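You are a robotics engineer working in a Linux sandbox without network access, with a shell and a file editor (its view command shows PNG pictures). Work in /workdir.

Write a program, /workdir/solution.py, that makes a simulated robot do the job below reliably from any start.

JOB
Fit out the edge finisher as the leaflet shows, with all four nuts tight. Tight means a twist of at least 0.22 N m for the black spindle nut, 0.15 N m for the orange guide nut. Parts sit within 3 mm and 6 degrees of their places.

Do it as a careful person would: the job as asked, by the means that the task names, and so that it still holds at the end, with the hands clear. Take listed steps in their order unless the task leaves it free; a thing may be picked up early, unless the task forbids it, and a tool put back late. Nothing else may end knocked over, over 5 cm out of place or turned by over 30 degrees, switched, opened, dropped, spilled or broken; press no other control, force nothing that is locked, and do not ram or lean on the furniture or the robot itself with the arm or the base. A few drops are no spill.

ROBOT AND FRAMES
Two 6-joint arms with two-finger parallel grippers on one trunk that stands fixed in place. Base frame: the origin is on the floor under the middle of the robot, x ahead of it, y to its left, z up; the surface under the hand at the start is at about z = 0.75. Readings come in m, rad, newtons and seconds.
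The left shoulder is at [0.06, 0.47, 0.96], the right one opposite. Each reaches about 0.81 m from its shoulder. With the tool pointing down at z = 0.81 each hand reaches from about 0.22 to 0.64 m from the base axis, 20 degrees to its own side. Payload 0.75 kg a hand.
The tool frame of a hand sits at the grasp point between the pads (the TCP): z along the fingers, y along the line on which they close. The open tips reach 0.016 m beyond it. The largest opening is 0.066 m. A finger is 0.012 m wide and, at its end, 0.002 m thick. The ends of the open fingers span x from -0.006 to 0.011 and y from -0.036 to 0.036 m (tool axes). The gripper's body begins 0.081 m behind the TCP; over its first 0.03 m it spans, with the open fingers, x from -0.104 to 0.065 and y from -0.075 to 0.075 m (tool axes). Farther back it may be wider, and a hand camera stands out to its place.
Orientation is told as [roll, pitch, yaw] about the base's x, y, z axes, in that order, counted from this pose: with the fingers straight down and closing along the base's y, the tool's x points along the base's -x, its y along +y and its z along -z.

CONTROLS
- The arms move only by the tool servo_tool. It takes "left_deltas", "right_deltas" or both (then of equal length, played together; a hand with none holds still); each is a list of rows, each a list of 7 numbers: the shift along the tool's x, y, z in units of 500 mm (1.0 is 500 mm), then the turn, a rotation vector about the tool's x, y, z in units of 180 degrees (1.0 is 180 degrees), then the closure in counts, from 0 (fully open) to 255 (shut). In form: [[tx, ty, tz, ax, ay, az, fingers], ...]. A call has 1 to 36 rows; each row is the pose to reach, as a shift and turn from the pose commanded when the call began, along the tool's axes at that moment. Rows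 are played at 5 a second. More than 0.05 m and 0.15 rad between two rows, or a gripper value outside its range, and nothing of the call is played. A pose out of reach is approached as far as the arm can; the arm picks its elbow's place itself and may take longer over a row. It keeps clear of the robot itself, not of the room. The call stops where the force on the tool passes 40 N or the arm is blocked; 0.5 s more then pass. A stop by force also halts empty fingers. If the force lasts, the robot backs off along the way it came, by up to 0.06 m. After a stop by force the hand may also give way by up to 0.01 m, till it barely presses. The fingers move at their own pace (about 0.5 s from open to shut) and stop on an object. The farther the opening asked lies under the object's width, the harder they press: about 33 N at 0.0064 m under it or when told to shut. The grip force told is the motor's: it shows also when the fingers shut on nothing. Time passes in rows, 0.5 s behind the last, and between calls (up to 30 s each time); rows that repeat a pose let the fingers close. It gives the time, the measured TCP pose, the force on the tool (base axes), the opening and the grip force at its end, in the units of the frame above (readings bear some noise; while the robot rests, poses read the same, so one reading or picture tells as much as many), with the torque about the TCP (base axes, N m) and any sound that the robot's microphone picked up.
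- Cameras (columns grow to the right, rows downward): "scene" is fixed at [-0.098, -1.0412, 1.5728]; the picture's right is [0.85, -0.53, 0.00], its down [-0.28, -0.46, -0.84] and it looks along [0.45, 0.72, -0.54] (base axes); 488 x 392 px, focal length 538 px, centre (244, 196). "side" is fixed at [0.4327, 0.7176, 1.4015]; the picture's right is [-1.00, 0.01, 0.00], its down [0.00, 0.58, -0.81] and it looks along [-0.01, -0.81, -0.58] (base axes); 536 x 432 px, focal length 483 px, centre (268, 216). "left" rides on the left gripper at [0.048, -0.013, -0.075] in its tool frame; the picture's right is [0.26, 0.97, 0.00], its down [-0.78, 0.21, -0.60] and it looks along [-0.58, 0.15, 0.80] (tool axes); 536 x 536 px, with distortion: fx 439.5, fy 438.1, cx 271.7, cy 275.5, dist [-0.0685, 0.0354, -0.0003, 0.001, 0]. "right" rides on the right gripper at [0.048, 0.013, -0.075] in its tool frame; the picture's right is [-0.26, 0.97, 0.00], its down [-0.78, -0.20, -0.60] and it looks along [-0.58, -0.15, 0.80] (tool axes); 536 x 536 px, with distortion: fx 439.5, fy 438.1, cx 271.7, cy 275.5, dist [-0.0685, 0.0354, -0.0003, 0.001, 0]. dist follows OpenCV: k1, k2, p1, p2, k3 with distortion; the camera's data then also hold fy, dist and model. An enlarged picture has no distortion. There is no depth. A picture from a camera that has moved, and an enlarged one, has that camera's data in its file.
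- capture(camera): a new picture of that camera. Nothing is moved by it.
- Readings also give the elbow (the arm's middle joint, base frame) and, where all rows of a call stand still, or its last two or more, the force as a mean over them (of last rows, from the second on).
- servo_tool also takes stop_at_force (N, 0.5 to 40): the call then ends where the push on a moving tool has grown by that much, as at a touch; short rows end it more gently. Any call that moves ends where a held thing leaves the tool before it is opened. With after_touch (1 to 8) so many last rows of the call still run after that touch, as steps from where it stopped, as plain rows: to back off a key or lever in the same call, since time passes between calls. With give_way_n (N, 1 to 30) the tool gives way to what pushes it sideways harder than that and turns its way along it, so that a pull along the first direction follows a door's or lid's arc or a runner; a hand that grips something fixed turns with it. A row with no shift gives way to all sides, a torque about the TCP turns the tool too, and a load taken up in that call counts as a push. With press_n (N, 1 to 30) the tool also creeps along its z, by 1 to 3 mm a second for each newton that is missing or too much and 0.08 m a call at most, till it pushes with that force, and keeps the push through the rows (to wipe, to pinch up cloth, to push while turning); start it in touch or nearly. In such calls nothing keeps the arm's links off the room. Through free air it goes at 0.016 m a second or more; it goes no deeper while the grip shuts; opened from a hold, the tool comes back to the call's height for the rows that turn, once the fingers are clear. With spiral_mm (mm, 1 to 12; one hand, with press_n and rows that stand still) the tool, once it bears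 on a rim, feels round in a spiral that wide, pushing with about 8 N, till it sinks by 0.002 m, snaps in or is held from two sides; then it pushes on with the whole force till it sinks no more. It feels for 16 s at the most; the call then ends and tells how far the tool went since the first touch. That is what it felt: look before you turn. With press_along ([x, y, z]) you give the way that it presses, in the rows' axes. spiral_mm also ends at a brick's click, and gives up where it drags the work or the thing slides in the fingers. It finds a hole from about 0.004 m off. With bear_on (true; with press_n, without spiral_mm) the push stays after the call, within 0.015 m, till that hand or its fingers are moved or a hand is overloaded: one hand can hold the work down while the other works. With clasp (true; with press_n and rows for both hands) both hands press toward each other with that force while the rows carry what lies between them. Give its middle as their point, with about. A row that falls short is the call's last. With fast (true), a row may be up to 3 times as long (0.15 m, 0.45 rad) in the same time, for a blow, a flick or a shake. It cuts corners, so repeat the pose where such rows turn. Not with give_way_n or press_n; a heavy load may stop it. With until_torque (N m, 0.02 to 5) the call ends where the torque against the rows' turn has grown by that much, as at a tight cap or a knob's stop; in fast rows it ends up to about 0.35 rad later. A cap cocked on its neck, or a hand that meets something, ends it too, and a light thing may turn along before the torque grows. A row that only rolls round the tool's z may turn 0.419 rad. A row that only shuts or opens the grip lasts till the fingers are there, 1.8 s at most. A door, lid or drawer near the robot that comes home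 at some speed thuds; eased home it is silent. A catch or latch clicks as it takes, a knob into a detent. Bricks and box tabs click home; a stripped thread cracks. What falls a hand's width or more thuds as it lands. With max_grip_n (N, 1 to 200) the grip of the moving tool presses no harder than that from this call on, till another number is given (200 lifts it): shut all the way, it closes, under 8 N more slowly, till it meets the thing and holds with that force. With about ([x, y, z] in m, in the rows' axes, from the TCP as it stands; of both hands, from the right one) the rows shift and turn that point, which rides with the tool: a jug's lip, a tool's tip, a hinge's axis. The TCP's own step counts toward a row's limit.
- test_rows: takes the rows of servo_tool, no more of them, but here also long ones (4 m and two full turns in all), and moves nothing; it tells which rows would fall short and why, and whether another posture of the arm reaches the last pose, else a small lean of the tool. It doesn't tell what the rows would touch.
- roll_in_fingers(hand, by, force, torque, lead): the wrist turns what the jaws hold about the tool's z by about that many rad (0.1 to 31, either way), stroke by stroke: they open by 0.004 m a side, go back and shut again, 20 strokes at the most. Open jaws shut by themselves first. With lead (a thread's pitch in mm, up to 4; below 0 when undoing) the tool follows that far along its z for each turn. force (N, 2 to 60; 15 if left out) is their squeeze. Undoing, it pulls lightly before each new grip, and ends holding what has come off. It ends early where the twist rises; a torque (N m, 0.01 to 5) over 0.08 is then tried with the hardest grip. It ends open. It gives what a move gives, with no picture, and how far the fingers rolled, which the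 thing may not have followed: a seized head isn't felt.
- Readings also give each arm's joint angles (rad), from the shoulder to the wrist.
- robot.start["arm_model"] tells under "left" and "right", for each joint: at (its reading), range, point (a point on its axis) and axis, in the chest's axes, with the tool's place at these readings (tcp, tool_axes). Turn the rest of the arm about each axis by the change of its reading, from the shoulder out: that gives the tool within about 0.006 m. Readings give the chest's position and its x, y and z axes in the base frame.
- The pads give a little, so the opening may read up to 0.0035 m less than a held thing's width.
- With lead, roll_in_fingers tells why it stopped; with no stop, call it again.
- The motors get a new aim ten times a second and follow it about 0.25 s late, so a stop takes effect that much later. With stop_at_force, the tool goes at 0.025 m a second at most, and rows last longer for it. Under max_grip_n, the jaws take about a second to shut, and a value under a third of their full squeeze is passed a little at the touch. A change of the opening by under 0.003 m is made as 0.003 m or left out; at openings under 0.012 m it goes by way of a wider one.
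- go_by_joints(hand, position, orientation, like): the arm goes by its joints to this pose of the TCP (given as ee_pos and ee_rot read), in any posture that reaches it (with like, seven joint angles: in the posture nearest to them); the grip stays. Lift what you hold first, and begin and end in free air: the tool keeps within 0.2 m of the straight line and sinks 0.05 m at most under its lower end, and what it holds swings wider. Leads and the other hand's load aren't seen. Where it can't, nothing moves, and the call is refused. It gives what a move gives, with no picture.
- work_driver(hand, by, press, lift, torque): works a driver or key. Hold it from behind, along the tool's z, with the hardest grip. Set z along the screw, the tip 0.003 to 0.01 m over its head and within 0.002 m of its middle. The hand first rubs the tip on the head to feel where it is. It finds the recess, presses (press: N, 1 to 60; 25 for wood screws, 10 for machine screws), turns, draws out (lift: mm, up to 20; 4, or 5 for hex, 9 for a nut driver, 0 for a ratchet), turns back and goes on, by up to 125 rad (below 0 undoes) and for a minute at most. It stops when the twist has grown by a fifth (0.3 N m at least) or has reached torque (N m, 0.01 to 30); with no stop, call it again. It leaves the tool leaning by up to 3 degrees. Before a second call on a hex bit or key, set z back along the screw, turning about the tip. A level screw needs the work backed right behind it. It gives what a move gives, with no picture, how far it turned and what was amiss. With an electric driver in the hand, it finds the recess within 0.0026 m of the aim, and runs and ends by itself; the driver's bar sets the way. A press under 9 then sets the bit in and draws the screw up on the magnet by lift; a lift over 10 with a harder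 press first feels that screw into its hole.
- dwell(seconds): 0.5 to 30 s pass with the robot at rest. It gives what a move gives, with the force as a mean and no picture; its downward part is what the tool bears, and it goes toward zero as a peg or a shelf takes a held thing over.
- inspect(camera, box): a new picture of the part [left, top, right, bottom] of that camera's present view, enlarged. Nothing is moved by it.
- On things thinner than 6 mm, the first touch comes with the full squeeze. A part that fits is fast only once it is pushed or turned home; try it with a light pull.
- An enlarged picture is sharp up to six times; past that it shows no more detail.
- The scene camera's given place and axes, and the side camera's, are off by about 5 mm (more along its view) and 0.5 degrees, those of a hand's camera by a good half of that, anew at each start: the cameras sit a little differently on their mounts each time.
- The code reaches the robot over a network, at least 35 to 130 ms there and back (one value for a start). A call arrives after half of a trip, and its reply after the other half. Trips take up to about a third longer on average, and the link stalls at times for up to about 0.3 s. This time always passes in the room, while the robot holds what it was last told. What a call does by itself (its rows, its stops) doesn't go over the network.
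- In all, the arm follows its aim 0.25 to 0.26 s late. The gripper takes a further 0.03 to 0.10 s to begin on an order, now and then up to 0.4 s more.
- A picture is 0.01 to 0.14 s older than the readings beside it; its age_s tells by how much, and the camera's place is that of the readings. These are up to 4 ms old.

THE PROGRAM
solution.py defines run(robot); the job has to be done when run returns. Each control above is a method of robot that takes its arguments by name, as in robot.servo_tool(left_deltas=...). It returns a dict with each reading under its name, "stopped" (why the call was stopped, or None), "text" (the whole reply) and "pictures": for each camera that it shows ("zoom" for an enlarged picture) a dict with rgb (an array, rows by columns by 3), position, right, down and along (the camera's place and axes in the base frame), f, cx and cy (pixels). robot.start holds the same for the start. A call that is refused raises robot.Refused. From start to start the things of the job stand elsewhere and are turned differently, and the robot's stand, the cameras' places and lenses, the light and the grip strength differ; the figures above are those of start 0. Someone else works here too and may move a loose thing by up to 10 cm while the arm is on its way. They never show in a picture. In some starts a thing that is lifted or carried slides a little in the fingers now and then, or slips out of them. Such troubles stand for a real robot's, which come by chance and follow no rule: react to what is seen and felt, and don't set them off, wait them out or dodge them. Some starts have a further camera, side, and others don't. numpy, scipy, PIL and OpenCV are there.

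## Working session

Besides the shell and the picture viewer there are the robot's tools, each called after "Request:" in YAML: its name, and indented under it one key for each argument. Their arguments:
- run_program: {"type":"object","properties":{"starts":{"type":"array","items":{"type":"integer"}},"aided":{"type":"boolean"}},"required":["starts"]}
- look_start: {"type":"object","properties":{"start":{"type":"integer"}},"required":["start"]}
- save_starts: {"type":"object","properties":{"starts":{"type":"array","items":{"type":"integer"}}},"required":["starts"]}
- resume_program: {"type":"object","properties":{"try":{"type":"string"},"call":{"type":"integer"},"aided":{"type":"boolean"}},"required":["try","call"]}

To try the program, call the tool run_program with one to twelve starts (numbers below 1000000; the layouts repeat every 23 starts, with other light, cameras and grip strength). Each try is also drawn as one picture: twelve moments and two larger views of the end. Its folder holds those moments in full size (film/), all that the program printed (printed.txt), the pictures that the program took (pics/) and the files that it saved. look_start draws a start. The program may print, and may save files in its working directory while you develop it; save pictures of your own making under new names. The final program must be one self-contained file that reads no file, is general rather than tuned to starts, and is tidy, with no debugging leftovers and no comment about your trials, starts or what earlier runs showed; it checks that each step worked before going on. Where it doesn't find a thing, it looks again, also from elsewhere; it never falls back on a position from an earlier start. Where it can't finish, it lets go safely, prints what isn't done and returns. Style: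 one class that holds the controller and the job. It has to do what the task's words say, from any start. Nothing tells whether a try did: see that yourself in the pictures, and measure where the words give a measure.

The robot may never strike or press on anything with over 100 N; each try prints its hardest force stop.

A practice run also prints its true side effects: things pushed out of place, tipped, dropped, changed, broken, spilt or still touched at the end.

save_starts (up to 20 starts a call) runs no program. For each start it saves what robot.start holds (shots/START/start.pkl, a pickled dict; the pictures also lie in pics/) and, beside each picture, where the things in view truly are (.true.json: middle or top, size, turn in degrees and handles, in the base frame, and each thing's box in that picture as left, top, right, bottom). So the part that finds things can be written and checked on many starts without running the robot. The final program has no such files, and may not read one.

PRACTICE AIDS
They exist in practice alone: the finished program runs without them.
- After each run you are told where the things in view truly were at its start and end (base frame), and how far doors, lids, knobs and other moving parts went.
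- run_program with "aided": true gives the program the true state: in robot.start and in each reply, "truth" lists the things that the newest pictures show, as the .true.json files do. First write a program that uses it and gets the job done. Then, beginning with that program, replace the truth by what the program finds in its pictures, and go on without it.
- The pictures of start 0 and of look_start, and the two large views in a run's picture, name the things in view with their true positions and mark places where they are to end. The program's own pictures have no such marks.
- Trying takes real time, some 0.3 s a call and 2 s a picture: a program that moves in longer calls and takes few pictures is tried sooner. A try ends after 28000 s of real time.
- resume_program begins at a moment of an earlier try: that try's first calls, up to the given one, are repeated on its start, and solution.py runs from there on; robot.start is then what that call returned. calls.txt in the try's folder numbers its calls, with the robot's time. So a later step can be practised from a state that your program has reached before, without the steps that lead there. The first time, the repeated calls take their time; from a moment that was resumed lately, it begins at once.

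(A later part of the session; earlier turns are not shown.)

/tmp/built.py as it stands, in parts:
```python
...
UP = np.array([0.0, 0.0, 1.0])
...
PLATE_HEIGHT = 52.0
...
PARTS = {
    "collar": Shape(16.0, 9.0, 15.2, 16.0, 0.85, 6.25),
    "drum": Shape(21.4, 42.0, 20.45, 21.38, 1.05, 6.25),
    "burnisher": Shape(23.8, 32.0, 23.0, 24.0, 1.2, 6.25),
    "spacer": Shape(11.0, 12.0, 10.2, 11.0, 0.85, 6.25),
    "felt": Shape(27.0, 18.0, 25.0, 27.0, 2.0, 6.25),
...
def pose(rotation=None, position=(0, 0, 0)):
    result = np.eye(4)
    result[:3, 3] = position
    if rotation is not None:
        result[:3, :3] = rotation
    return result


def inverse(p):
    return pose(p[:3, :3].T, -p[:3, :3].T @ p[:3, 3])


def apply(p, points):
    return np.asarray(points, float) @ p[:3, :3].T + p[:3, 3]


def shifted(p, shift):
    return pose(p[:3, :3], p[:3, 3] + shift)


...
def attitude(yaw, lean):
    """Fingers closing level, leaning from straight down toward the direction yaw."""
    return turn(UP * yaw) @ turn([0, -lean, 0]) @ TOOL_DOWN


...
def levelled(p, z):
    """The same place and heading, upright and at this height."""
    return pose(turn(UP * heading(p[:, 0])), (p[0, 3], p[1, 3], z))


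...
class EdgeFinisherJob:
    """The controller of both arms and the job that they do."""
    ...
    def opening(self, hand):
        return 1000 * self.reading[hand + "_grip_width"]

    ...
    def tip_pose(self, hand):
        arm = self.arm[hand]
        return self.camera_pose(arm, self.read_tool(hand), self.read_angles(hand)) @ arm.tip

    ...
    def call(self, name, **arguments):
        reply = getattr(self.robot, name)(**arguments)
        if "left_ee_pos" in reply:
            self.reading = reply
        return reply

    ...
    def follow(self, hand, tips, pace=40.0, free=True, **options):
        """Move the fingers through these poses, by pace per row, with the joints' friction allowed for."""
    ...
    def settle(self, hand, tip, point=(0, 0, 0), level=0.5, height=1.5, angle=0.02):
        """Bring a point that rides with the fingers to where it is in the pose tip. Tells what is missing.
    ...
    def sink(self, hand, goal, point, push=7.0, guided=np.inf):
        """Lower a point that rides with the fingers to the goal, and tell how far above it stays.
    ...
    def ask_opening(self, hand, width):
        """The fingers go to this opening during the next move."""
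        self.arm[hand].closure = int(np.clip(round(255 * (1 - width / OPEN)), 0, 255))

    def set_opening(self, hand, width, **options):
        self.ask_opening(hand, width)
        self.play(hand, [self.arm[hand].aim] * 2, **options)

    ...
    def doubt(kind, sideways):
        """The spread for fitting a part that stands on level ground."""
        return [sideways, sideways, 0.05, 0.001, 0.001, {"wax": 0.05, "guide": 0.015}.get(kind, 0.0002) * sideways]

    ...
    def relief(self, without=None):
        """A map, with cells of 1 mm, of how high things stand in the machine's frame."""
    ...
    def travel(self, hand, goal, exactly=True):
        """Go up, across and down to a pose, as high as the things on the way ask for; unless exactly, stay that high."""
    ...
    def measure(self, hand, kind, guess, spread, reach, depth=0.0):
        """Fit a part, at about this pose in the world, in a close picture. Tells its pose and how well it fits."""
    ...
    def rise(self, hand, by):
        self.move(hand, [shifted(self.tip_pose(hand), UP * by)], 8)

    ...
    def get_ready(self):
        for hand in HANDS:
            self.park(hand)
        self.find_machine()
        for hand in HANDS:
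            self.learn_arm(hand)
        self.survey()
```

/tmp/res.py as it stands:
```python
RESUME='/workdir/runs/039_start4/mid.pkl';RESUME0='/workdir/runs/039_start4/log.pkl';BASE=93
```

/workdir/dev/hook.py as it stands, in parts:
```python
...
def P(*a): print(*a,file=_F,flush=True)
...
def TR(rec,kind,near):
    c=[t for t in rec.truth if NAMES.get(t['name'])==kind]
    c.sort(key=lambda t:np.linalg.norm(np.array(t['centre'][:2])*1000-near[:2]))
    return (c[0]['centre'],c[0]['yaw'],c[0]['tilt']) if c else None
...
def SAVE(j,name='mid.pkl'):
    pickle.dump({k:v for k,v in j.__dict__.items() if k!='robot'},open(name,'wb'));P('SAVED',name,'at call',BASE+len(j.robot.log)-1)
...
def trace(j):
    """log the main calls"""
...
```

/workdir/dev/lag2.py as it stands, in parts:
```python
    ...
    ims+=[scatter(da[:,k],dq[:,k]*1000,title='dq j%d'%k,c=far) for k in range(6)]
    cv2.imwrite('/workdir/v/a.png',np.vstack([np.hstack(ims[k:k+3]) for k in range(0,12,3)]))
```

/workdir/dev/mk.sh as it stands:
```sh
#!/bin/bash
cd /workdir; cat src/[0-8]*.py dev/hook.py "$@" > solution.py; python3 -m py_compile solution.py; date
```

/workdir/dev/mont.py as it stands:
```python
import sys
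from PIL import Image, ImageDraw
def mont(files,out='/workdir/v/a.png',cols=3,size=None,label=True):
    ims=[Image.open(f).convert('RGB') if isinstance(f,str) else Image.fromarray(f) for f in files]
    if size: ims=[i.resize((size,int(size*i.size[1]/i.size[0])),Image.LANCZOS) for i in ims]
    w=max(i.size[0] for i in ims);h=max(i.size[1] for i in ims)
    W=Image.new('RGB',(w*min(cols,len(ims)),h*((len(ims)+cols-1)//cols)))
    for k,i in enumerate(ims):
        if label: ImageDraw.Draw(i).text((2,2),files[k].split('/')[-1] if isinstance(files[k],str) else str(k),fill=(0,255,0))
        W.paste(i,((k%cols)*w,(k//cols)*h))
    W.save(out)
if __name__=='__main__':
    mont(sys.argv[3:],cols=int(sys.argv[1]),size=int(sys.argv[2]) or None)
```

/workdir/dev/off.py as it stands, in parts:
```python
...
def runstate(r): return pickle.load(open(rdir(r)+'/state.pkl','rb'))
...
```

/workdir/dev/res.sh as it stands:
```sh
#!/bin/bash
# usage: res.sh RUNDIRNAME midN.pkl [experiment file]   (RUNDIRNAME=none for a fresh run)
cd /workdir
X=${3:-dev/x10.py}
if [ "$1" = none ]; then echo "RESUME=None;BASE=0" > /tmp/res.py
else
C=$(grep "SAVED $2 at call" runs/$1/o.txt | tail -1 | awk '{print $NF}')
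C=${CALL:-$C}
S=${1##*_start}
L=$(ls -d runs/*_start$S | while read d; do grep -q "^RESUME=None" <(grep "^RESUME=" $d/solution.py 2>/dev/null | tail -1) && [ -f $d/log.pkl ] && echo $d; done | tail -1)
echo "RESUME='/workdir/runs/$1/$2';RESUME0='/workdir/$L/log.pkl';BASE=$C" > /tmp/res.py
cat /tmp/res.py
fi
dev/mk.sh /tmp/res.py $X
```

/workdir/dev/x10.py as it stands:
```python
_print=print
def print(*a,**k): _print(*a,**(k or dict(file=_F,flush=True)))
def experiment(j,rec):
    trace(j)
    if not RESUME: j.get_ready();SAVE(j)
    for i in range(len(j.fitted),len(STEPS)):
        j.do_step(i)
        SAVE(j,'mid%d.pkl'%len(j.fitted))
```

```bash
cd /workdir; cat > dev/x14.py <<'E'
_print=print
def print(*a,**k): _print(*a,**(k or dict(file=_F,flush=True)))
def experiment(j,rec):
    global PICS
    PICS=False
    trace(j)
    C=EdgeFinisherJob;ts=C.take_stock
    def take_stock(s,views):
        pickle.dump([SimpleNamespace(hand=v.hand,picture=v.picture,tool=v.tool,angles=v.angles,camera=v.camera,blocked=v.blocked,tag='survey') for v in views],open('views.pkl','wb'))
        return ts(s,views)
    C.take_stock=take_stock
    j.get_ready();SAVE(j)
E
dev/res.sh none x dev/x14.py; df -h /workdir | tail -1; du -sh runs
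```

```text
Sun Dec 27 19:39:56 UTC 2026
/dev/vda        252G  4.7G   77G   6% /
3.0G	runs
```

Request:
run_program:
  starts: [0,1,2,3,5,7,8,9,10,11]
  aided: true

```text
start 0: the program ran to its end; ended at 144 s after 97 calls; force stops 0; side effects: none; picture: runs/041_start0/film.png
truly, at the start (base frame, m): steel collar middle [0.509, 0.185, 0.754], turned -93.0 degrees; sanding drum middle [0.276, 0.052, 0.771], turned 106.0 degrees; steel collar middle [0.579, -0.049, 0.756], turned 102.0 degrees; steel collar middle [0.371, -0.328, 0.754], turned -95.0 degrees; grooved burnisher middle [0.589, -0.168, 0.766], turned -120.0 degrees; brass spacer middle [0.285, -0.271, 0.756], turned 144.0 degrees; felt buff middle [0.444, -0.327, 0.759], turned -75.0 degrees; steel collar middle [0.526, -0.358, 0.754], turned -43.0 degrees; strap guide middle [0.269, -0.113, 0.756], turned -102.0 degrees; beeswax stick middle [0.569, -0.259, 0.777], turned -6.0 degrees; little gum jar middle [0.566, 0.211, 0.77], turned 136.0 degrees; black spindle nut middle [0.492, 0.259, 0.758], turned 11.0 degrees; orange guide nut middle [0.283, 0.206, 0.758], turned -2.0 degrees; black spindle nut middle [0.34, -0.211, 0.758], turned -92.0 degrees; orange guide nut middle [0.583, -0.39, 0.758], turned -62.0 degrees; care tray middle [0.396, 0.4, 0.764], turned -90.0 degrees
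truly, at the end (base frame, m): steel collar middle [0.509, 0.185, 0.754], turned -93.0 degrees; sanding drum middle [0.276, 0.052, 0.771], turned 106.0 degrees; steel collar middle [0.579, -0.049, 0.756], turned 102.0 degrees; steel collar middle [0.371, -0.328, 0.754], turned -95.0 degrees; grooved burnisher middle [0.589, -0.168, 0.766], turned -120.0 degrees; brass spacer middle [0.285, -0.271, 0.756], turned 144.0 degrees; felt buff middle [0.444, -0.327, 0.759], turned -75.0 degrees; steel collar middle [0.526, -0.358, 0.754], turned -43.0 degrees; strap guide middle [0.269, -0.113, 0.756], turned -102.0 degrees; beeswax stick middle [0.569, -0.259, 0.777], turned -6.0 degrees; little gum jar middle [0.566, 0.211, 0.77], turned 136.0 degrees; black spindle nut middle [0.492, 0.259, 0.758], turned 11.0 degrees; orange guide nut middle [0.283, 0.206, 0.758], turned -2.0 degrees; black spindle nut middle [0.34, -0.211, 0.758], turned -92.0 degrees; orange guide nut middle [0.583, -0.39, 0.758], turned -62.0 degrees; care tray middle [0.396, 0.4, 0.764], turned -90.0 degrees

start 1: the program ran to its end; ended at 148 s after 97 calls; force stops 0; side effects: none; picture: runs/041_start1/film.png
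truly, at the start (base frame, m): steel collar middle [0.339, -0.002, 0.754], turned -149.0 degrees; sanding drum middle [0.455, 0.131, 0.771], turned -166.0 degrees; steel collar middle [0.569, 0.1, 0.754], turned -122.0 degrees; steel collar middle [0.242, -0.1, 0.754], turned 177.0 degrees; grooved burnisher middle [0.522, -0.35, 0.766], turned -177.0 degrees; brass spacer middle [0.537, -0.293, 0.756], turned 63.0 degrees; felt buff middle [0.564, -0.196, 0.759], turned 145.0 degrees; steel collar middle [0.313, -0.364, 0.754], turned 7.0 degrees; strap guide middle [0.323, -0.19, 0.756], turned 96.0 degrees; beeswax stick middle [0.587, -0.124, 0.777], turned -175.0 degrees; little gum jar middle [0.564, 0.033, 0.77], turned -61.0 degrees; black spindle nut middle [0.231, 0.026, 0.758], turned -8.0 degrees; orange guide nut middle [0.401, 0.245, 0.758], turned -111.0 degrees; black spindle nut middle [0.237, -0.221, 0.758], turned 135.0 degrees; orange guide nut middle [0.425, -0.298, 0.758], turned 9.0 degrees; scrap tray middle [0.395, -0.533, 0.763], turned -90.0 degrees
truly, at the end (base frame, m): steel collar middle [0.339, -0.002, 0.754], turned -149.0 degrees; sanding drum middle [0.455, 0.131, 0.771], turned -166.0 degrees; steel collar middle [0.569, 0.1, 0.754], turned -122.0 degrees; steel collar middle [0.242, -0.1, 0.754], turned 177.0 degrees; grooved burnisher middle [0.522, -0.35, 0.766], turned -177.0 degrees; brass spacer middle [0.537, -0.293, 0.756], turned 63.0 degrees; felt buff middle [0.564, -0.196, 0.759], turned 145.0 degrees; steel collar middle [0.313, -0.364, 0.754], turned 7.0 degrees; strap guide middle [0.323, -0.19, 0.756], turned 96.0 degrees; beeswax stick middle [0.587, -0.124, 0.777], turned -175.0 degrees; little gum jar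 middle [0.564, 0.033, 0.77], turned -61.0 degrees; black spindle nut middle [0.231, 0.026, 0.758], turned -8.0 degrees; orange guide nut middle [0.401, 0.245, 0.758], turned -111.0 degrees; black spindle nut middle [0.237, -0.221, 0.758], turned 135.0 degrees; orange guide nut middle [0.425, -0.298, 0.758], turned 9.0 degrees; care tray middle [0.396, 0.4, 0.764], turned -90.0 degrees

start 2: the program ran to its end; ended at 137 s after 93 calls; force stops 0; side effects: none; picture: runs/041_start2/film.png
truly, at the start (base frame, m): steel collar middle [0.445, 0.175, 0.754], turned -101.0 degrees; sanding drum middle [0.281, -0.046, 0.771], turned 179.0 degrees; steel collar middle [0.633, 0.206, 0.754], turned 88.0 degrees; steel collar middle [0.29, -0.277, 0.754], turned -57.0 degrees; grooved burnisher middle [0.361, -0.289, 0.766], turned -93.0 degrees; brass spacer middle [0.431, -0.242, 0.756], turned 135.0 degrees; felt buff middle [0.582, -0.222, 0.759], turned -11.0 degrees; steel collar middle [0.344, -0.365, 0.754], turned -161.0 degrees; strap guide middle [0.361, -0.036, 0.756], turned -100.0 degrees; beeswax stick middle [0.661, -0.324, 0.777], turned -84.0 degrees; little gum jar middle [0.359, 0.196, 0.77], turned 101.0 degrees; black spindle nut middle [0.585, 0.176, 0.758], turned -90.0 degrees; orange guide nut middle [0.27, 0.295, 0.758], turned 48.0 degrees; black spindle nut middle [0.607, -0.301, 0.758], turned -96.0 degrees; orange guide nut middle [0.64, -0.093, 0.758], turned 117.0 degrees; scrap tray middle [0.445, -0.483, 0.763], turned -90.0 degrees
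truly, at the end (base frame, m): steel collar middle [0.445, 0.175, 0.754], turned -101.0 degrees; sanding drum middle [0.281, -0.046, 0.771], turned 179.0 degrees; steel collar middle [0.633, 0.206, 0.754], turned 88.0 degrees; steel collar middle [0.29, -0.277, 0.754], turned -57.0 degrees; grooved burnisher middle [0.361, -0.289, 0.766], turned -93.0 degrees; brass spacer middle [0.431, -0.242, 0.756], turned 135.0 degrees; felt buff middle [0.582, -0.222, 0.759], turned -11.0 degrees; steel collar middle [0.344, -0.365, 0.754], turned -161.0 degrees; strap guide middle [0.361, -0.036, 0.756], turned -100.0 degrees; beeswax stick middle [0.661, -0.324, 0.777], turned -84.0 degrees; little gum jar middle [0.359, 0.196, 0.77], turned 101.0 degrees; black spindle nut middle [0.585, 0.176, 0.758], turned -90.0 degrees; orange guide nut middle [0.27, 0.295, 0.758], turned 48.0 degrees; black spindle nut middle [0.607, -0.301, 0.758], turned -96.0 degrees; orange guide nut middle [0.64, -0.093, 0.758], turned 117.0 degrees; care tray middle [0.446, 0.45, 0.764], turned -90.0 degrees

start 3: the program ran to its end; ended at 135 s after 93 calls; force stops 0; side effects: none; picture: runs/041_start3/film.png
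truly, at the start (base frame, m): steel collar middle [0.575, 0.232, 0.754], turned -45.0 degrees; sanding drum middle [0.337, 0.204, 0.771], turned -26.0 degrees; steel collar middle [0.406, 0.33, 0.754], turned -75.0 degrees; steel collar middle [0.32, 0.035, 0.754], turned -178.0 degrees; grooved burnisher middle [0.358, -0.047, 0.766], turned -60.0 degrees; brass spacer middle [0.234, -0.097, 0.756], turned 132.0 degrees; felt buff middle [0.444, -0.092, 0.759], turned 82.0 degrees; steel collar middle [0.518, -0.09, 0.754], turned 13.0 degrees; strap guide middle [0.227, 0.179, 0.756], turned 82.0 degrees; beeswax stick middle [0.563, 0.119, 0.777], turned -108.0 degrees; little gum jar middle [0.313, 0.357, 0.77], turned -151.0 degrees; black spindle nut middle [0.565, 0.402, 0.758], turned -9.0 degrees; orange guide nut middle [0.232, 0.343, 0.758], turned 13.0 degrees; black spindle nut middle [0.294, -0.169, 0.758], turned 35.0 degrees; orange guide nut middle [0.601, -0.166, 0.758], turned -163.0 degrees; scrap tray middle [0.395, -0.333, 0.763], turned -90.0 degrees
truly, at the end (base frame, m): steel collar middle [0.575, 0.232, 0.754], turned -45.0 degrees; sanding drum middle [0.337, 0.204, 0.771], turned -26.0 degrees; steel collar middle [0.406, 0.33, 0.754], turned -75.0 degrees; steel collar middle [0.32, 0.035, 0.754], turned -178.0 degrees; grooved burnisher middle [0.358, -0.047, 0.766], turned -60.0 degrees; brass spacer middle [0.234, -0.097, 0.756], turned 132.0 degrees; felt buff middle [0.444, -0.092, 0.759], turned 82.0 degrees; steel collar middle [0.518, -0.09, 0.754], turned 13.0 degrees; strap guide middle [0.227, 0.179, 0.756], turned 82.0 degrees; beeswax stick middle [0.563, 0.119, 0.777], turned -108.0 degrees; little gum jar middle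 [0.313, 0.357, 0.77], turned -151.0 degrees; black spindle nut middle [0.565, 0.402, 0.758], turned -9.0 degrees; orange guide nut middle [0.232, 0.343, 0.758], turned 13.0 degrees; black spindle nut middle [0.294, -0.169, 0.758], turned 35.0 degrees; orange guide nut middle [0.601, -0.166, 0.758], turned -163.0 degrees; care tray middle [0.396, 0.6, 0.764], turned -90.0 degrees

start 5: the program ran to its end; ended at 135 s after 93 calls; force stops 0; side effects: none; picture: runs/041_start5/film.png
truly, at the start (base frame, m): steel collar middle [0.545, 0.235, 0.754], turned 54.0 degrees; sanding drum middle [0.658, 0.333, 0.771], turned 125.0 degrees; steel collar middle [0.335, 0.401, 0.754], turned -41.0 degrees; steel collar middle [0.391, -0.242, 0.754], turned -94.0 degrees; grooved burnisher middle [0.372, -0.15, 0.766], turned -63.0 degrees; brass spacer middle [0.292, -0.221, 0.756], turned -33.0 degrees; felt buff middle [0.58, -0.224, 0.759], turned 133.0 degrees; steel collar middle [0.453, -0.09, 0.754], turned -160.0 degrees; strap guide middle [0.372, 0.069, 0.756], turned 77.0 degrees; beeswax stick middle [0.478, -0.168, 0.777], turned 23.0 degrees; little gum jar middle [0.375, 0.312, 0.77], turned 62.0 degrees; black spindle nut middle [0.412, 0.223, 0.758], turned -6.0 degrees; orange guide nut middle [0.52, 0.327, 0.758], turned -122.0 degrees; black spindle nut middle [0.579, -0.093, 0.758], turned -110.0 degrees; orange guide nut middle [0.333, -0.079, 0.758], turned 24.0 degrees
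truly, at the end (base frame, m): steel collar middle [0.545, 0.235, 0.754], turned 54.0 degrees; sanding drum middle [0.658, 0.333, 0.771], turned 125.0 degrees; steel collar middle [0.335, 0.401, 0.754], turned -41.0 degrees; steel collar middle [0.391, -0.242, 0.754], turned -94.0 degrees; grooved burnisher middle [0.372, -0.15, 0.766], turned -63.0 degrees; brass spacer middle [0.292, -0.221, 0.756], turned -33.0 degrees; felt buff middle [0.58, -0.224, 0.759], turned 133.0 degrees; steel collar middle [0.453, -0.09, 0.754], turned -160.0 degrees; strap guide middle [0.372, 0.069, 0.756], turned 77.0 degrees; beeswax stick middle [0.478, -0.168, 0.777], turned 23.0 degrees; little gum jar middle [0.375, 0.312, 0.77], turned 62.0 degrees; black spindle nut middle [0.412, 0.223, 0.758], turned -6.0 degrees; orange guide nut middle [0.52, 0.327, 0.758], turned -122.0 degrees; black spindle nut middle [0.579, -0.093, 0.758], turned -110.0 degrees; orange guide nut middle [0.333, -0.079, 0.758], turned 24.0 degrees; scrap tray middle [0.445, -0.383, 0.763], turned -90.0 degrees

start 7: the program ran to its end; ended at 139 s after 93 calls; force stops 0; side effects: none; picture: runs/041_start7/film.png
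truly, at the start (base frame, m): steel collar middle [0.279, 0.129, 0.754], turned -57.0 degrees; sanding drum middle [0.433, 0.325, 0.771], turned 91.0 degrees; steel collar middle [0.251, 0.297, 0.754], turned -71.0 degrees; steel collar middle [0.245, -0.04, 0.754], turned 104.0 degrees; grooved burnisher middle [0.581, -0.095, 0.766], turned -16.0 degrees; brass spacer middle [0.248, -0.133, 0.756], turned -9.0 degrees; felt buff middle [0.441, -0.155, 0.759], turned -147.0 degrees; steel collar middle [0.363, -0.231, 0.754], turned -84.0 degrees; strap guide middle [0.329, -0.044, 0.756], turned -93.0 degrees; beeswax stick middle [0.53, -0.167, 0.777], turned 6.0 degrees; little gum jar middle [0.548, 0.057, 0.77], turned 164.0 degrees; black spindle nut middle [0.307, 0.401, 0.758], turned -28.0 degrees; orange guide nut middle [0.324, 0.342, 0.758], turned -139.0 degrees; black spindle nut middle [0.575, -0.027, 0.758], turned -86.0 degrees; orange guide nut middle [0.507, -0.233, 0.758], turned -148.0 degrees; care tray middle [0.396, 0.55, 0.764], turned -90.0 degrees
truly, at the end (base frame, m): steel collar middle [0.279, 0.129, 0.754], turned -57.0 degrees; sanding drum middle [0.433, 0.325, 0.771], turned 91.0 degrees; steel collar middle [0.251, 0.297, 0.754], turned -71.0 degrees; steel collar middle [0.245, -0.04, 0.754], turned 104.0 degrees; grooved burnisher middle [0.581, -0.095, 0.766], turned -16.0 degrees; brass spacer middle [0.248, -0.133, 0.756], turned -9.0 degrees; felt buff middle [0.441, -0.155, 0.759], turned -147.0 degrees; steel collar middle [0.363, -0.231, 0.754], turned -84.0 degrees; strap guide middle [0.329, -0.044, 0.756], turned -93.0 degrees; beeswax stick middle [0.53, -0.167, 0.777], turned 6.0 degrees; little gum jar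 middle [0.548, 0.057, 0.77], turned 164.0 degrees; black spindle nut middle [0.307, 0.401, 0.758], turned -28.0 degrees; orange guide nut middle [0.324, 0.342, 0.758], turned -139.0 degrees; black spindle nut middle [0.575, -0.027, 0.758], turned -86.0 degrees; orange guide nut middle [0.507, -0.233, 0.758], turned -148.0 degrees; care tray middle [0.396, 0.55, 0.764], turned -90.0 degrees

start 8: the program ran to its end; ended at 133 s after 93 calls; force stops 0; side effects: none; picture: runs/041_start8/film.png
truly, at the start (base frame, m): steel collar middle [0.329, 0.382, 0.754], turned -159.0 degrees; sanding drum middle [0.481, 0.267, 0.771], turned -17.0 degrees; steel collar middle [0.364, 0.31, 0.754], turned 123.0 degrees; steel collar middle [0.384, 0.111, 0.754], turned 87.0 degrees; grooved burnisher middle [0.461, -0.169, 0.766], turned 91.0 degrees; brass spacer middle [0.571, -0.158, 0.756], turned -10.0 degrees; felt buff middle [0.327, -0.216, 0.759], turned -135.0 degrees; steel collar middle [0.327, -0.013, 0.754], turned -102.0 degrees; strap guide middle [0.267, -0.015, 0.756], turned -94.0 degrees; beeswax stick middle [0.393, -0.051, 0.777], turned 77.0 degrees; little gum jar middle [0.662, 0.321, 0.77], turned 68.0 degrees; black spindle nut middle [0.618, 0.204, 0.758], turned -45.0 degrees; orange guide nut middle [0.345, 0.201, 0.758], turned 38.0 degrees; black spindle nut middle [0.633, -0.18, 0.758], turned -71.0 degrees; orange guide nut middle [0.607, -0.033, 0.758], turned 4.0 degrees
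truly, at the end (base frame, m): steel collar middle [0.329, 0.382, 0.754], turned -159.0 degrees; sanding drum middle [0.481, 0.267, 0.771], turned -17.0 degrees; steel collar middle [0.364, 0.31, 0.754], turned 123.0 degrees; steel collar middle [0.384, 0.111, 0.754], turned 87.0 degrees; grooved burnisher middle [0.461, -0.169, 0.766], turned 91.0 degrees; brass spacer middle [0.571, -0.158, 0.756], turned -10.0 degrees; felt buff middle [0.327, -0.216, 0.759], turned -135.0 degrees; steel collar middle [0.327, -0.013, 0.754], turned -102.0 degrees; strap guide middle [0.267, -0.015, 0.756], turned -94.0 degrees; beeswax stick middle [0.393, -0.051, 0.777], turned 77.0 degrees; little gum jar middle [0.662, 0.321, 0.77], turned 68.0 degrees; black spindle nut middle [0.618, 0.204, 0.758], turned -45.0 degrees; orange guide nut middle [0.345, 0.201, 0.758], turned 38.0 degrees; black spindle nut middle [0.633, -0.18, 0.758], turned -71.0 degrees; orange guide nut middle [0.607, -0.033, 0.758], turned 4.0 degrees; scrap tray middle [0.445, -0.383, 0.763], turned -90.0 degrees

start 9: the program ran to its end; ended at 135 s after 93 calls; force stops 0; side effects: none; picture: runs/041_start9/film.png
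truly, at the start (base frame, m): steel collar middle [0.293, 0.194, 0.754], turned -12.0 degrees; sanding drum middle [0.497, 0.19, 0.771], turned -60.0 degrees; steel collar middle [0.444, 0.108, 0.754], turned -104.0 degrees; steel collar middle [0.59, -0.252, 0.754], turned -128.0 degrees; grooved burnisher middle [0.504, -0.343, 0.766], turned 162.0 degrees; brass spacer middle [0.653, -0.09, 0.756], turned 160.0 degrees; felt buff middle [0.35, -0.298, 0.759], turned 159.0 degrees; steel collar middle [0.302, -0.055, 0.754], turned -139.0 degrees; strap guide middle [0.38, 0.015, 0.756], turned 90.0 degrees; beeswax stick middle [0.277, -0.22, 0.777], turned 13.0 degrees; little gum jar middle [0.611, 0.194, 0.77], turned -133.0 degrees; black spindle nut middle [0.478, 0.283, 0.758], turned 22.0 degrees; orange guide nut middle [0.38, 0.165, 0.758], turned -47.0 degrees; black spindle nut middle [0.388, -0.185, 0.758], turned 17.0 degrees; orange guide nut middle [0.711, -0.296, 0.758], turned 25.0 degrees; care tray middle [0.446, 0.45, 0.764], turned -90.0 degrees
truly, at the end (base frame, m): steel collar middle [0.293, 0.194, 0.754], turned -12.0 degrees; sanding drum middle [0.497, 0.19, 0.771], turned -60.0 degrees; steel collar middle [0.444, 0.108, 0.754], turned -104.0 degrees; steel collar middle [0.59, -0.252, 0.754], turned -128.0 degrees; grooved burnisher middle [0.504, -0.343, 0.766], turned 162.0 degrees; brass spacer middle [0.653, -0.09, 0.756], turned 160.0 degrees; felt buff middle [0.35, -0.298, 0.759], turned 159.0 degrees; steel collar middle [0.302, -0.055, 0.754], turned -139.0 degrees; strap guide middle [0.38, 0.015, 0.756], turned 90.0 degrees; beeswax stick middle [0.277, -0.22, 0.777], turned 13.0 degrees; little gum jar middle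 [0.611, 0.194, 0.77], turned -133.0 degrees; black spindle nut middle [0.478, 0.283, 0.758], turned 22.0 degrees; orange guide nut middle [0.38, 0.165, 0.758], turned -47.0 degrees; black spindle nut middle [0.388, -0.185, 0.758], turned 17.0 degrees; orange guide nut middle [0.711, -0.296, 0.758], turned 25.0 degrees; care tray middle [0.446, 0.45, 0.764], turned -90.0 degrees

start 10: the program ran to its end; ended at 133 s after 93 calls; force stops 0; side effects: none; picture: runs/041_start10/film.png
truly, at the start (base frame, m): steel collar middle [0.342, 0.283, 0.754], turned -97.0 degrees; sanding drum middle [0.374, -0.151, 0.771], turned 61.0 degrees; steel collar middle [0.581, 0.23, 0.754], turned -47.0 degrees; steel collar middle [0.611, -0.152, 0.754], turned -178.0 degrees; grooved burnisher middle [0.38, -0.312, 0.766], turned 134.0 degrees; brass spacer middle [0.392, -0.006, 0.756], turned -10.0 degrees; felt buff middle [0.568, -0.247, 0.759], turned -171.0 degrees; steel collar middle [0.383, -0.082, 0.754], turned -159.0 degrees; strap guide middle [0.33, 0.137, 0.756], turned 109.0 degrees; beeswax stick middle [0.283, -0.272, 0.777], turned 132.0 degrees; little gum jar middle [0.605, -0.043, 0.77], turned -113.0 degrees; black spindle nut middle [0.652, 0.266, 0.758], turned -77.0 degrees; orange guide nut middle [0.47, 0.157, 0.758], turned 160.0 degrees; black spindle nut middle [0.583, -0.327, 0.758], turned -28.0 degrees; orange guide nut middle [0.424, -0.213, 0.758], turned -172.0 degrees
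truly, at the end (base frame, m): steel collar middle [0.342, 0.283, 0.754], turned -97.0 degrees; sanding drum middle [0.374, -0.151, 0.771], turned 61.0 degrees; steel collar middle [0.581, 0.23, 0.754], turned -47.0 degrees; steel collar middle [0.611, -0.152, 0.754], turned -178.0 degrees; grooved burnisher middle [0.38, -0.312, 0.766], turned 134.0 degrees; brass spacer middle [0.392, -0.006, 0.756], turned -10.0 degrees; felt buff middle [0.568, -0.247, 0.759], turned -171.0 degrees; steel collar middle [0.383, -0.082, 0.754], turned -159.0 degrees; strap guide middle [0.33, 0.137, 0.756], turned 109.0 degrees; beeswax stick middle [0.283, -0.272, 0.777], turned 132.0 degrees; little gum jar middle [0.605, -0.043, 0.77], turned -113.0 degrees; black spindle nut middle [0.652, 0.266, 0.758], turned -77.0 degrees; orange guide nut middle [0.47, 0.157, 0.758], turned 160.0 degrees; black spindle nut middle [0.583, -0.327, 0.758], turned -28.0 degrees; orange guide nut middle [0.424, -0.213, 0.758], turned -172.0 degrees; care tray middle [0.446, 0.45, 0.764], turned -90.0 degrees

start 11: the program ran to its end; ended at 136 s after 93 calls; force stops 0; side effects: none; picture: runs/041_start11/film.png
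truly, at the start (base frame, m): steel collar middle [0.579, 0.302, 0.754], turned -127.0 degrees; sanding drum middle [0.37, 0.337, 0.771], turned -1.0 degrees; steel collar middle [0.563, 0.225, 0.754], turned -77.0 degrees; steel collar middle [0.384, -0.053, 0.754], turned -147.0 degrees; grooved burnisher middle [0.28, 0.004, 0.766], turned 97.0 degrees; brass spacer middle [0.493, -0.123, 0.756], turned -148.0 degrees; felt buff middle [0.357, -0.149, 0.759], turned -160.0 degrees; steel collar middle [0.249, -0.19, 0.754], turned 125.0 degrees; strap guide middle [0.244, 0.211, 0.756], turned 86.0 degrees; beeswax stick middle [0.456, -0.063, 0.777], turned -137.0 degrees; little gum jar middle [0.575, 0.385, 0.77], turned 12.0 degrees; black spindle nut middle [0.309, 0.078, 0.758], turned 62.0 degrees; orange guide nut middle [0.585, 0.165, 0.758], turned 30.0 degrees; black spindle nut middle [0.577, -0.051, 0.758], turned -108.0 degrees; orange guide nut middle [0.567, 0.065, 0.758], turned -71.0 degrees; scrap tray middle [0.395, -0.333, 0.763], turned -90.0 degrees
truly, at the end (base frame, m): steel collar middle [0.579, 0.302, 0.754], turned -127.0 degrees; sanding drum middle [0.37, 0.337, 0.771], turned -1.0 degrees; steel collar middle [0.563, 0.225, 0.754], turned -77.0 degrees; steel collar middle [0.384, -0.053, 0.754], turned -147.0 degrees; grooved burnisher middle [0.28, 0.004, 0.766], turned 97.0 degrees; brass spacer middle [0.493, -0.123, 0.756], turned -148.0 degrees; felt buff middle [0.357, -0.149, 0.759], turned -160.0 degrees; steel collar middle [0.249, -0.19, 0.754], turned 125.0 degrees; strap guide middle [0.244, 0.211, 0.756], turned 86.0 degrees; beeswax stick middle [0.456, -0.063, 0.777], turned -137.0 degrees; little gum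 jar middle [0.575, 0.385, 0.77], turned 12.0 degrees; black spindle nut middle [0.309, 0.078, 0.758], turned 62.0 degrees; orange guide nut middle [0.585, 0.165, 0.758], turned 30.0 degrees; black spindle nut middle [0.577, -0.051, 0.758], turned -108.0 degrees; orange guide nut middle [0.567, 0.065, 0.758], turned -71.0 degrees; care tray middle [0.396, 0.6, 0.764], turned -90.0 degrees
```

```bash
cd /workdir; for n in 0 1 2 3 5 7 8 9 10 11; do echo $n $(grep STOCK runs/041_start$n/o.txt | cut -c1-140) $(grep -c Trace runs/041_start$n/o.txt); done; cd dev; cat > r1.py <<'E'
from off import *
ims=[]
for n in sys.argv[1:]:
    j=EdgeFinisherJob.__new__(EdgeFinisherJob);j.__dict__.update(runstate(f'041_start{n}'))
    im=cv2.applyColorMap(np.clip(30*np.sqrt(j.relief()+PLATE_HEIGHT),0,255).astype('u1')[::-1,::-1],cv2.COLORMAP_JET)[120:700]
    im=cv2.resize(im,None,fx=.52,fy=.52,interpolation=cv2.INTER_AREA);cv2.putText(im,n,(5,20),0,.7,(255,255,255),2);ims.append(im)
while len(ims)%3: ims.append(0*ims[0])
cv2.imwrite('/workdir/v/a.png',np.vstack([np.hstack(ims[i:i+3]) for i in range(0,len(ims),3)]))
E
python r1.py 0 1 2 3 5 7 8 9 10 11
```

```text
0 #97 STOCK missing [] weakest [('felt', 2.52), ('burnisher', 2.53), ('jar', 2.54)] 0
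1 #97 STOCK missing [] weakest [('wax', 2.5), ('collar', 2.51), ('burnisher', 2.52)] 0
2 #93 STOCK missing [] weakest [('burnisher', 2.43), ('wax', 2.45), ('jar', 2.46)] 0
3 #93 STOCK missing [] weakest [('burnisher', 2.24), ('orange nut', 2.47), ('felt', 2.49)] 0
5 #93 STOCK missing [] weakest [('burnisher', 2.32), ('felt', 2.35), ('wax', 2.45)] 0
7 #93 STOCK missing [] weakest [('orange nut', 2.25), ('black nut', 2.42), ('burnisher', 2.43)] 0
8 #93 STOCK missing [] weakest [('orange nut', 2.34), ('felt', 2.47), ('collar', 2.48)] 0
9 #93 STOCK missing [] weakest [('felt', 2.29), ('guide', 2.44), ('wax', 2.47)] 0
10 #93 STOCK missing [] weakest [('wax', 1.6), ('burnisher', 2.38), ('felt', 2.47)] 0
11 #93 STOCK missing [] weakest [('felt', 2.43), ('jar', 2.44), ('wax', 2.46)] 0
```

View /workdir/v/a.png

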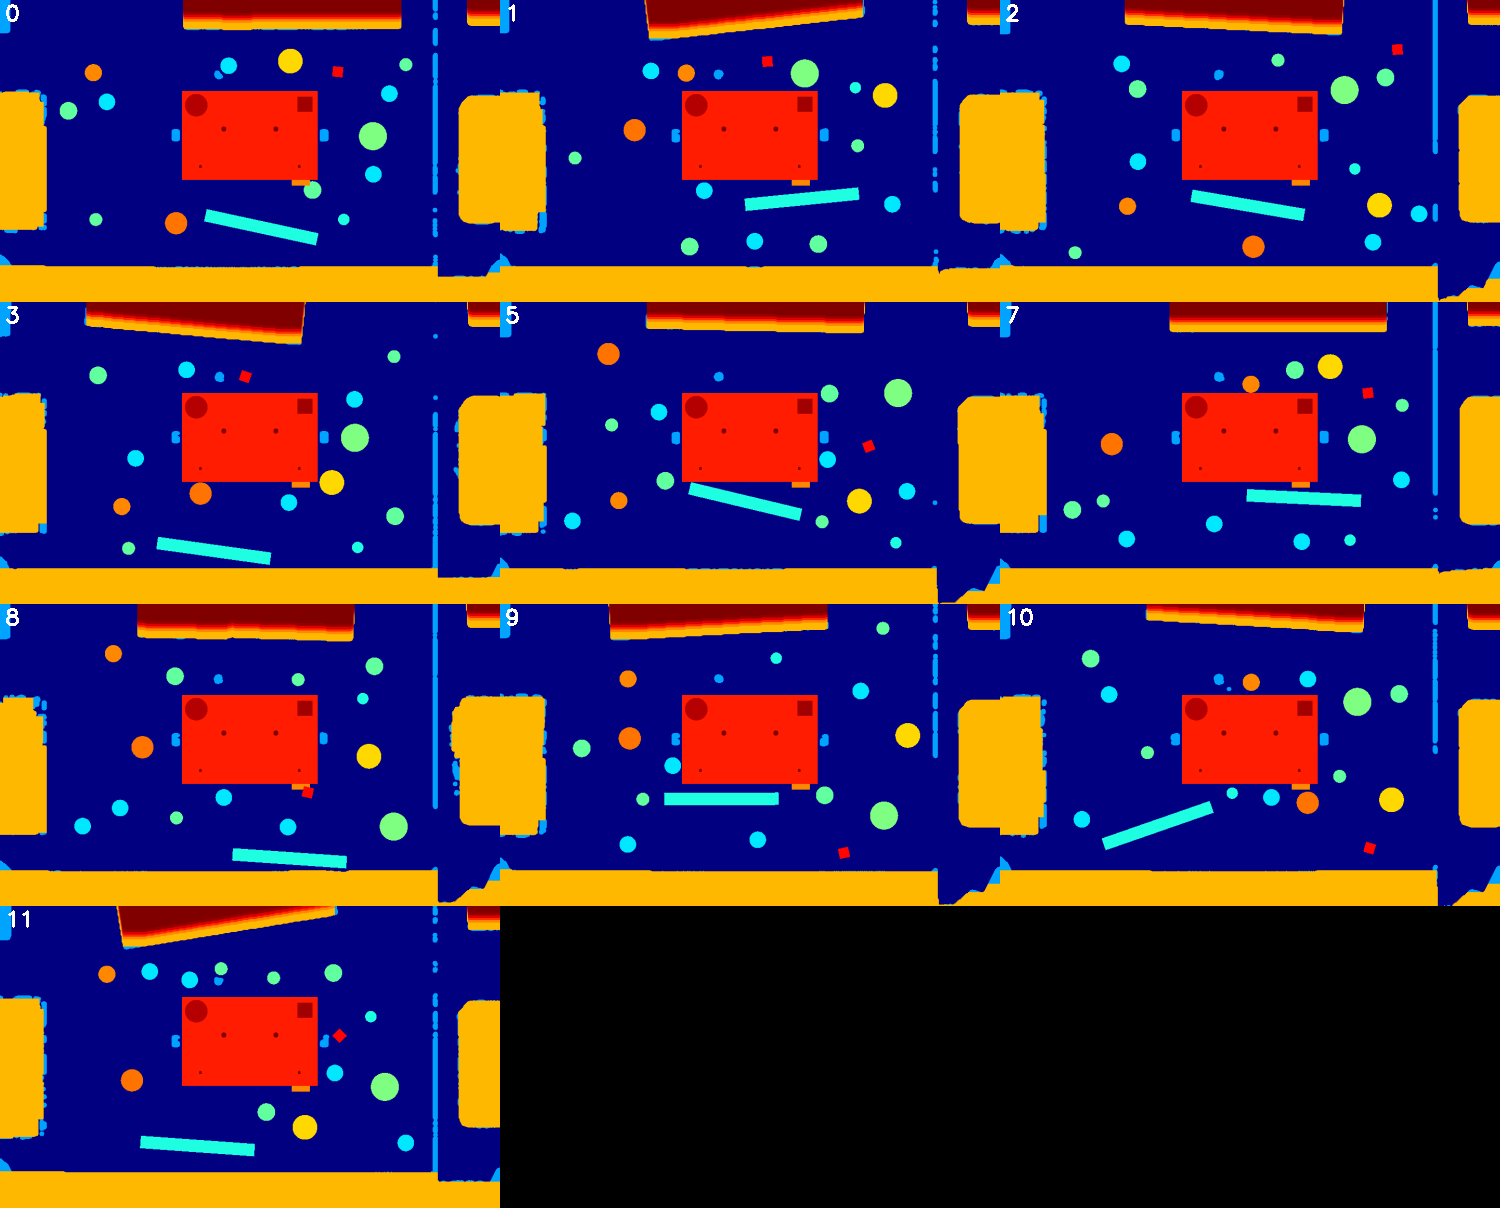

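```bash
cd /workdir; cat > dev/x15.py <<'E'
_print=print
def print(*a,**k): _print(*a,**(k or dict(file=_F,flush=True)))
def experiment(j,rec):
    global PICS
    PICS=False
    trace(j)
    def near(kind,w): return min([p for p in j.loose if p.kind==kind],key=lambda p:np.linalg.norm(apply(j.machine,p.place[:3,3])[:2]-w))
    tests=[('guide',(380,15),'left',0.0,-1.57,(0,0),(-35,0)),('orange nut',(380,165),'left',.5,-.7,(0,0),(0,70)),('collar',(293,194),'left',.5,-.7,(0,0),(0,70)),
           ('jar',(611,194),'left',.5,-.5,(0,-4),(0,60)),('drum',(497,190),'left',.5,-.5,(0,0),(0,45)),('burnisher',(504,-343),'right',.5,.3,(0,0),(0,60)),
           ('spacer',(653,-90),'right',.6,.6,(0,0),(0,-70)),('felt',(350,-298),'right',.3,.5,(0,0),(0,-50))]
    for kind,w,hand,lean,yaw,off,d in tests:
      try:
        part=near(kind,w);j.ask_opening(hand,0);sh=PARTS[kind]
        point=np.array([4.9*(lean>0),0,0]);top=apply(j.machine@part.place,UP*sh.height)+(*off,0)
        tip=pose(attitude(yaw,lean));tip=shifted(tip,top-apply(tip,point))
        j.travel(hand,shifted(tip,UP*20));j.set_opening(hand,0,max_grip_n=200);j.call('dwell',seconds=.5)
        found,share=j.measure(hand,kind,j.machine@part.place,j.doubt(kind,4),7)
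        if share>.4:
            part.place=levelled(inverse(j.machine)@found,part.place[2,3]);top=apply(j.machine@part.place,UP*sh.height)+(*off,0);tip=shifted(tip,top-apply(tip,point))
        j.settle(hand,shifted(tip,UP*4),point,level=.7)
        j.sink(hand,top-UP*6,point,6,6.3)
        def show(t):
            j.call('capture',camera='scene');j.call('capture',camera=hand)
            P(kind,t,'point-top',(apply(j.tip_pose(hand),point)-top).round(1),'lean %.2f'%np.arccos(-j.tip_pose(hand)[2,2]),'F',j.reading[hand+'_ft_force'],'w %.1f'%j.opening(hand),TR(rec,kind,top))
        show('pressed')
        z=apply(j.tip_pose(hand),point)[2]-top[2]-5
        for f in (.5,1):
            j.follow(hand,[shifted(tip,(d[0]*f,d[1]*f,z))],pace=5,free=False);show('dragged %.1f'%f)
        j.rise(hand,25);show('risen')
        part.place=shifted(part.place,(*d,0))
      except Setback as e: P(e)
E
dev/res.sh 041_start9 mid.pkl dev/x15.py
```

```text
RESUME='/workdir/runs/041_start9/mid.pkl';RESUME0='/workdir/runs/041_start9/log.pkl';BASE=93
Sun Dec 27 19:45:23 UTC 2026
```

Request:
resume_program:
  try: "041_start9"
  call: 93
  aided: true

```text
start 9: the program ran to its end; ended at 490 s after 317 calls; force stops 1, the hardest at 40 N; side effects: none; picture: runs/042_start9/film.png
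truly, at the start (base frame, m): steel collar middle [0.293, 0.194, 0.754], turned -12.0 degrees; sanding drum middle [0.497, 0.19, 0.771], turned -60.0 degrees; steel collar middle [0.444, 0.108, 0.754], turned -104.0 degrees; steel collar middle [0.59, -0.252, 0.754], turned -128.0 degrees; grooved burnisher middle [0.504, -0.343, 0.766], turned 162.0 degrees; brass spacer middle [0.653, -0.09, 0.756], turned 160.0 degrees; felt buff middle [0.35, -0.298, 0.759], turned 159.0 degrees; steel collar middle [0.302, -0.055, 0.754], turned -139.0 degrees; strap guide middle [0.38, 0.015, 0.756], turned 90.0 degrees; beeswax stick middle [0.277, -0.22, 0.777], turned 13.0 degrees; little gum jar middle [0.611, 0.194, 0.77], turned -133.0 degrees; black spindle nut middle [0.478, 0.283, 0.758], turned 22.0 degrees; orange guide nut middle [0.38, 0.165, 0.758], turned -47.0 degrees; black spindle nut middle [0.388, -0.185, 0.758], turned 17.0 degrees; orange guide nut middle [0.711, -0.296, 0.758], turned 25.0 degrees; care tray middle [0.446, 0.45, 0.764], turned -90.0 degrees
truly, at the end (base frame, m): steel collar middle [0.314, 0.276, 0.754], turned -10.0 degrees; sanding drum middle [0.497, 0.19, 0.771], turned -60.0 degrees; steel collar middle [0.444, 0.108, 0.754], turned -104.0 degrees; steel collar middle [0.59, -0.252, 0.754], turned -128.0 degrees; grooved burnisher middle [0.509, -0.285, 0.766], turned 163.0 degrees; brass spacer middle [0.653, -0.09, 0.756], turned 160.0 degrees; felt buff middle [0.356, -0.342, 0.759], turned 161.0 degrees; steel collar middle [0.302, -0.055, 0.754], turned -139.0 degrees; strap guide middle [0.362, 0.012, 0.756], turned 91.0 degrees; beeswax stick middle [0.277, -0.22, 0.777], turned 13.0 degrees; little gum jar middle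 [0.611, 0.194, 0.77], turned -133.0 degrees; black spindle nut middle [0.478, 0.283, 0.758], turned 22.0 degrees; orange guide nut middle [0.381, 0.229, 0.758], turned -47.0 degrees; black spindle nut middle [0.388, -0.185, 0.758], turned 17.0 degrees; orange guide nut middle [0.711, -0.296, 0.758], turned 25.0 degrees; scrap tray middle [0.445, -0.483, 0.763], turned -90.0 degrees
```

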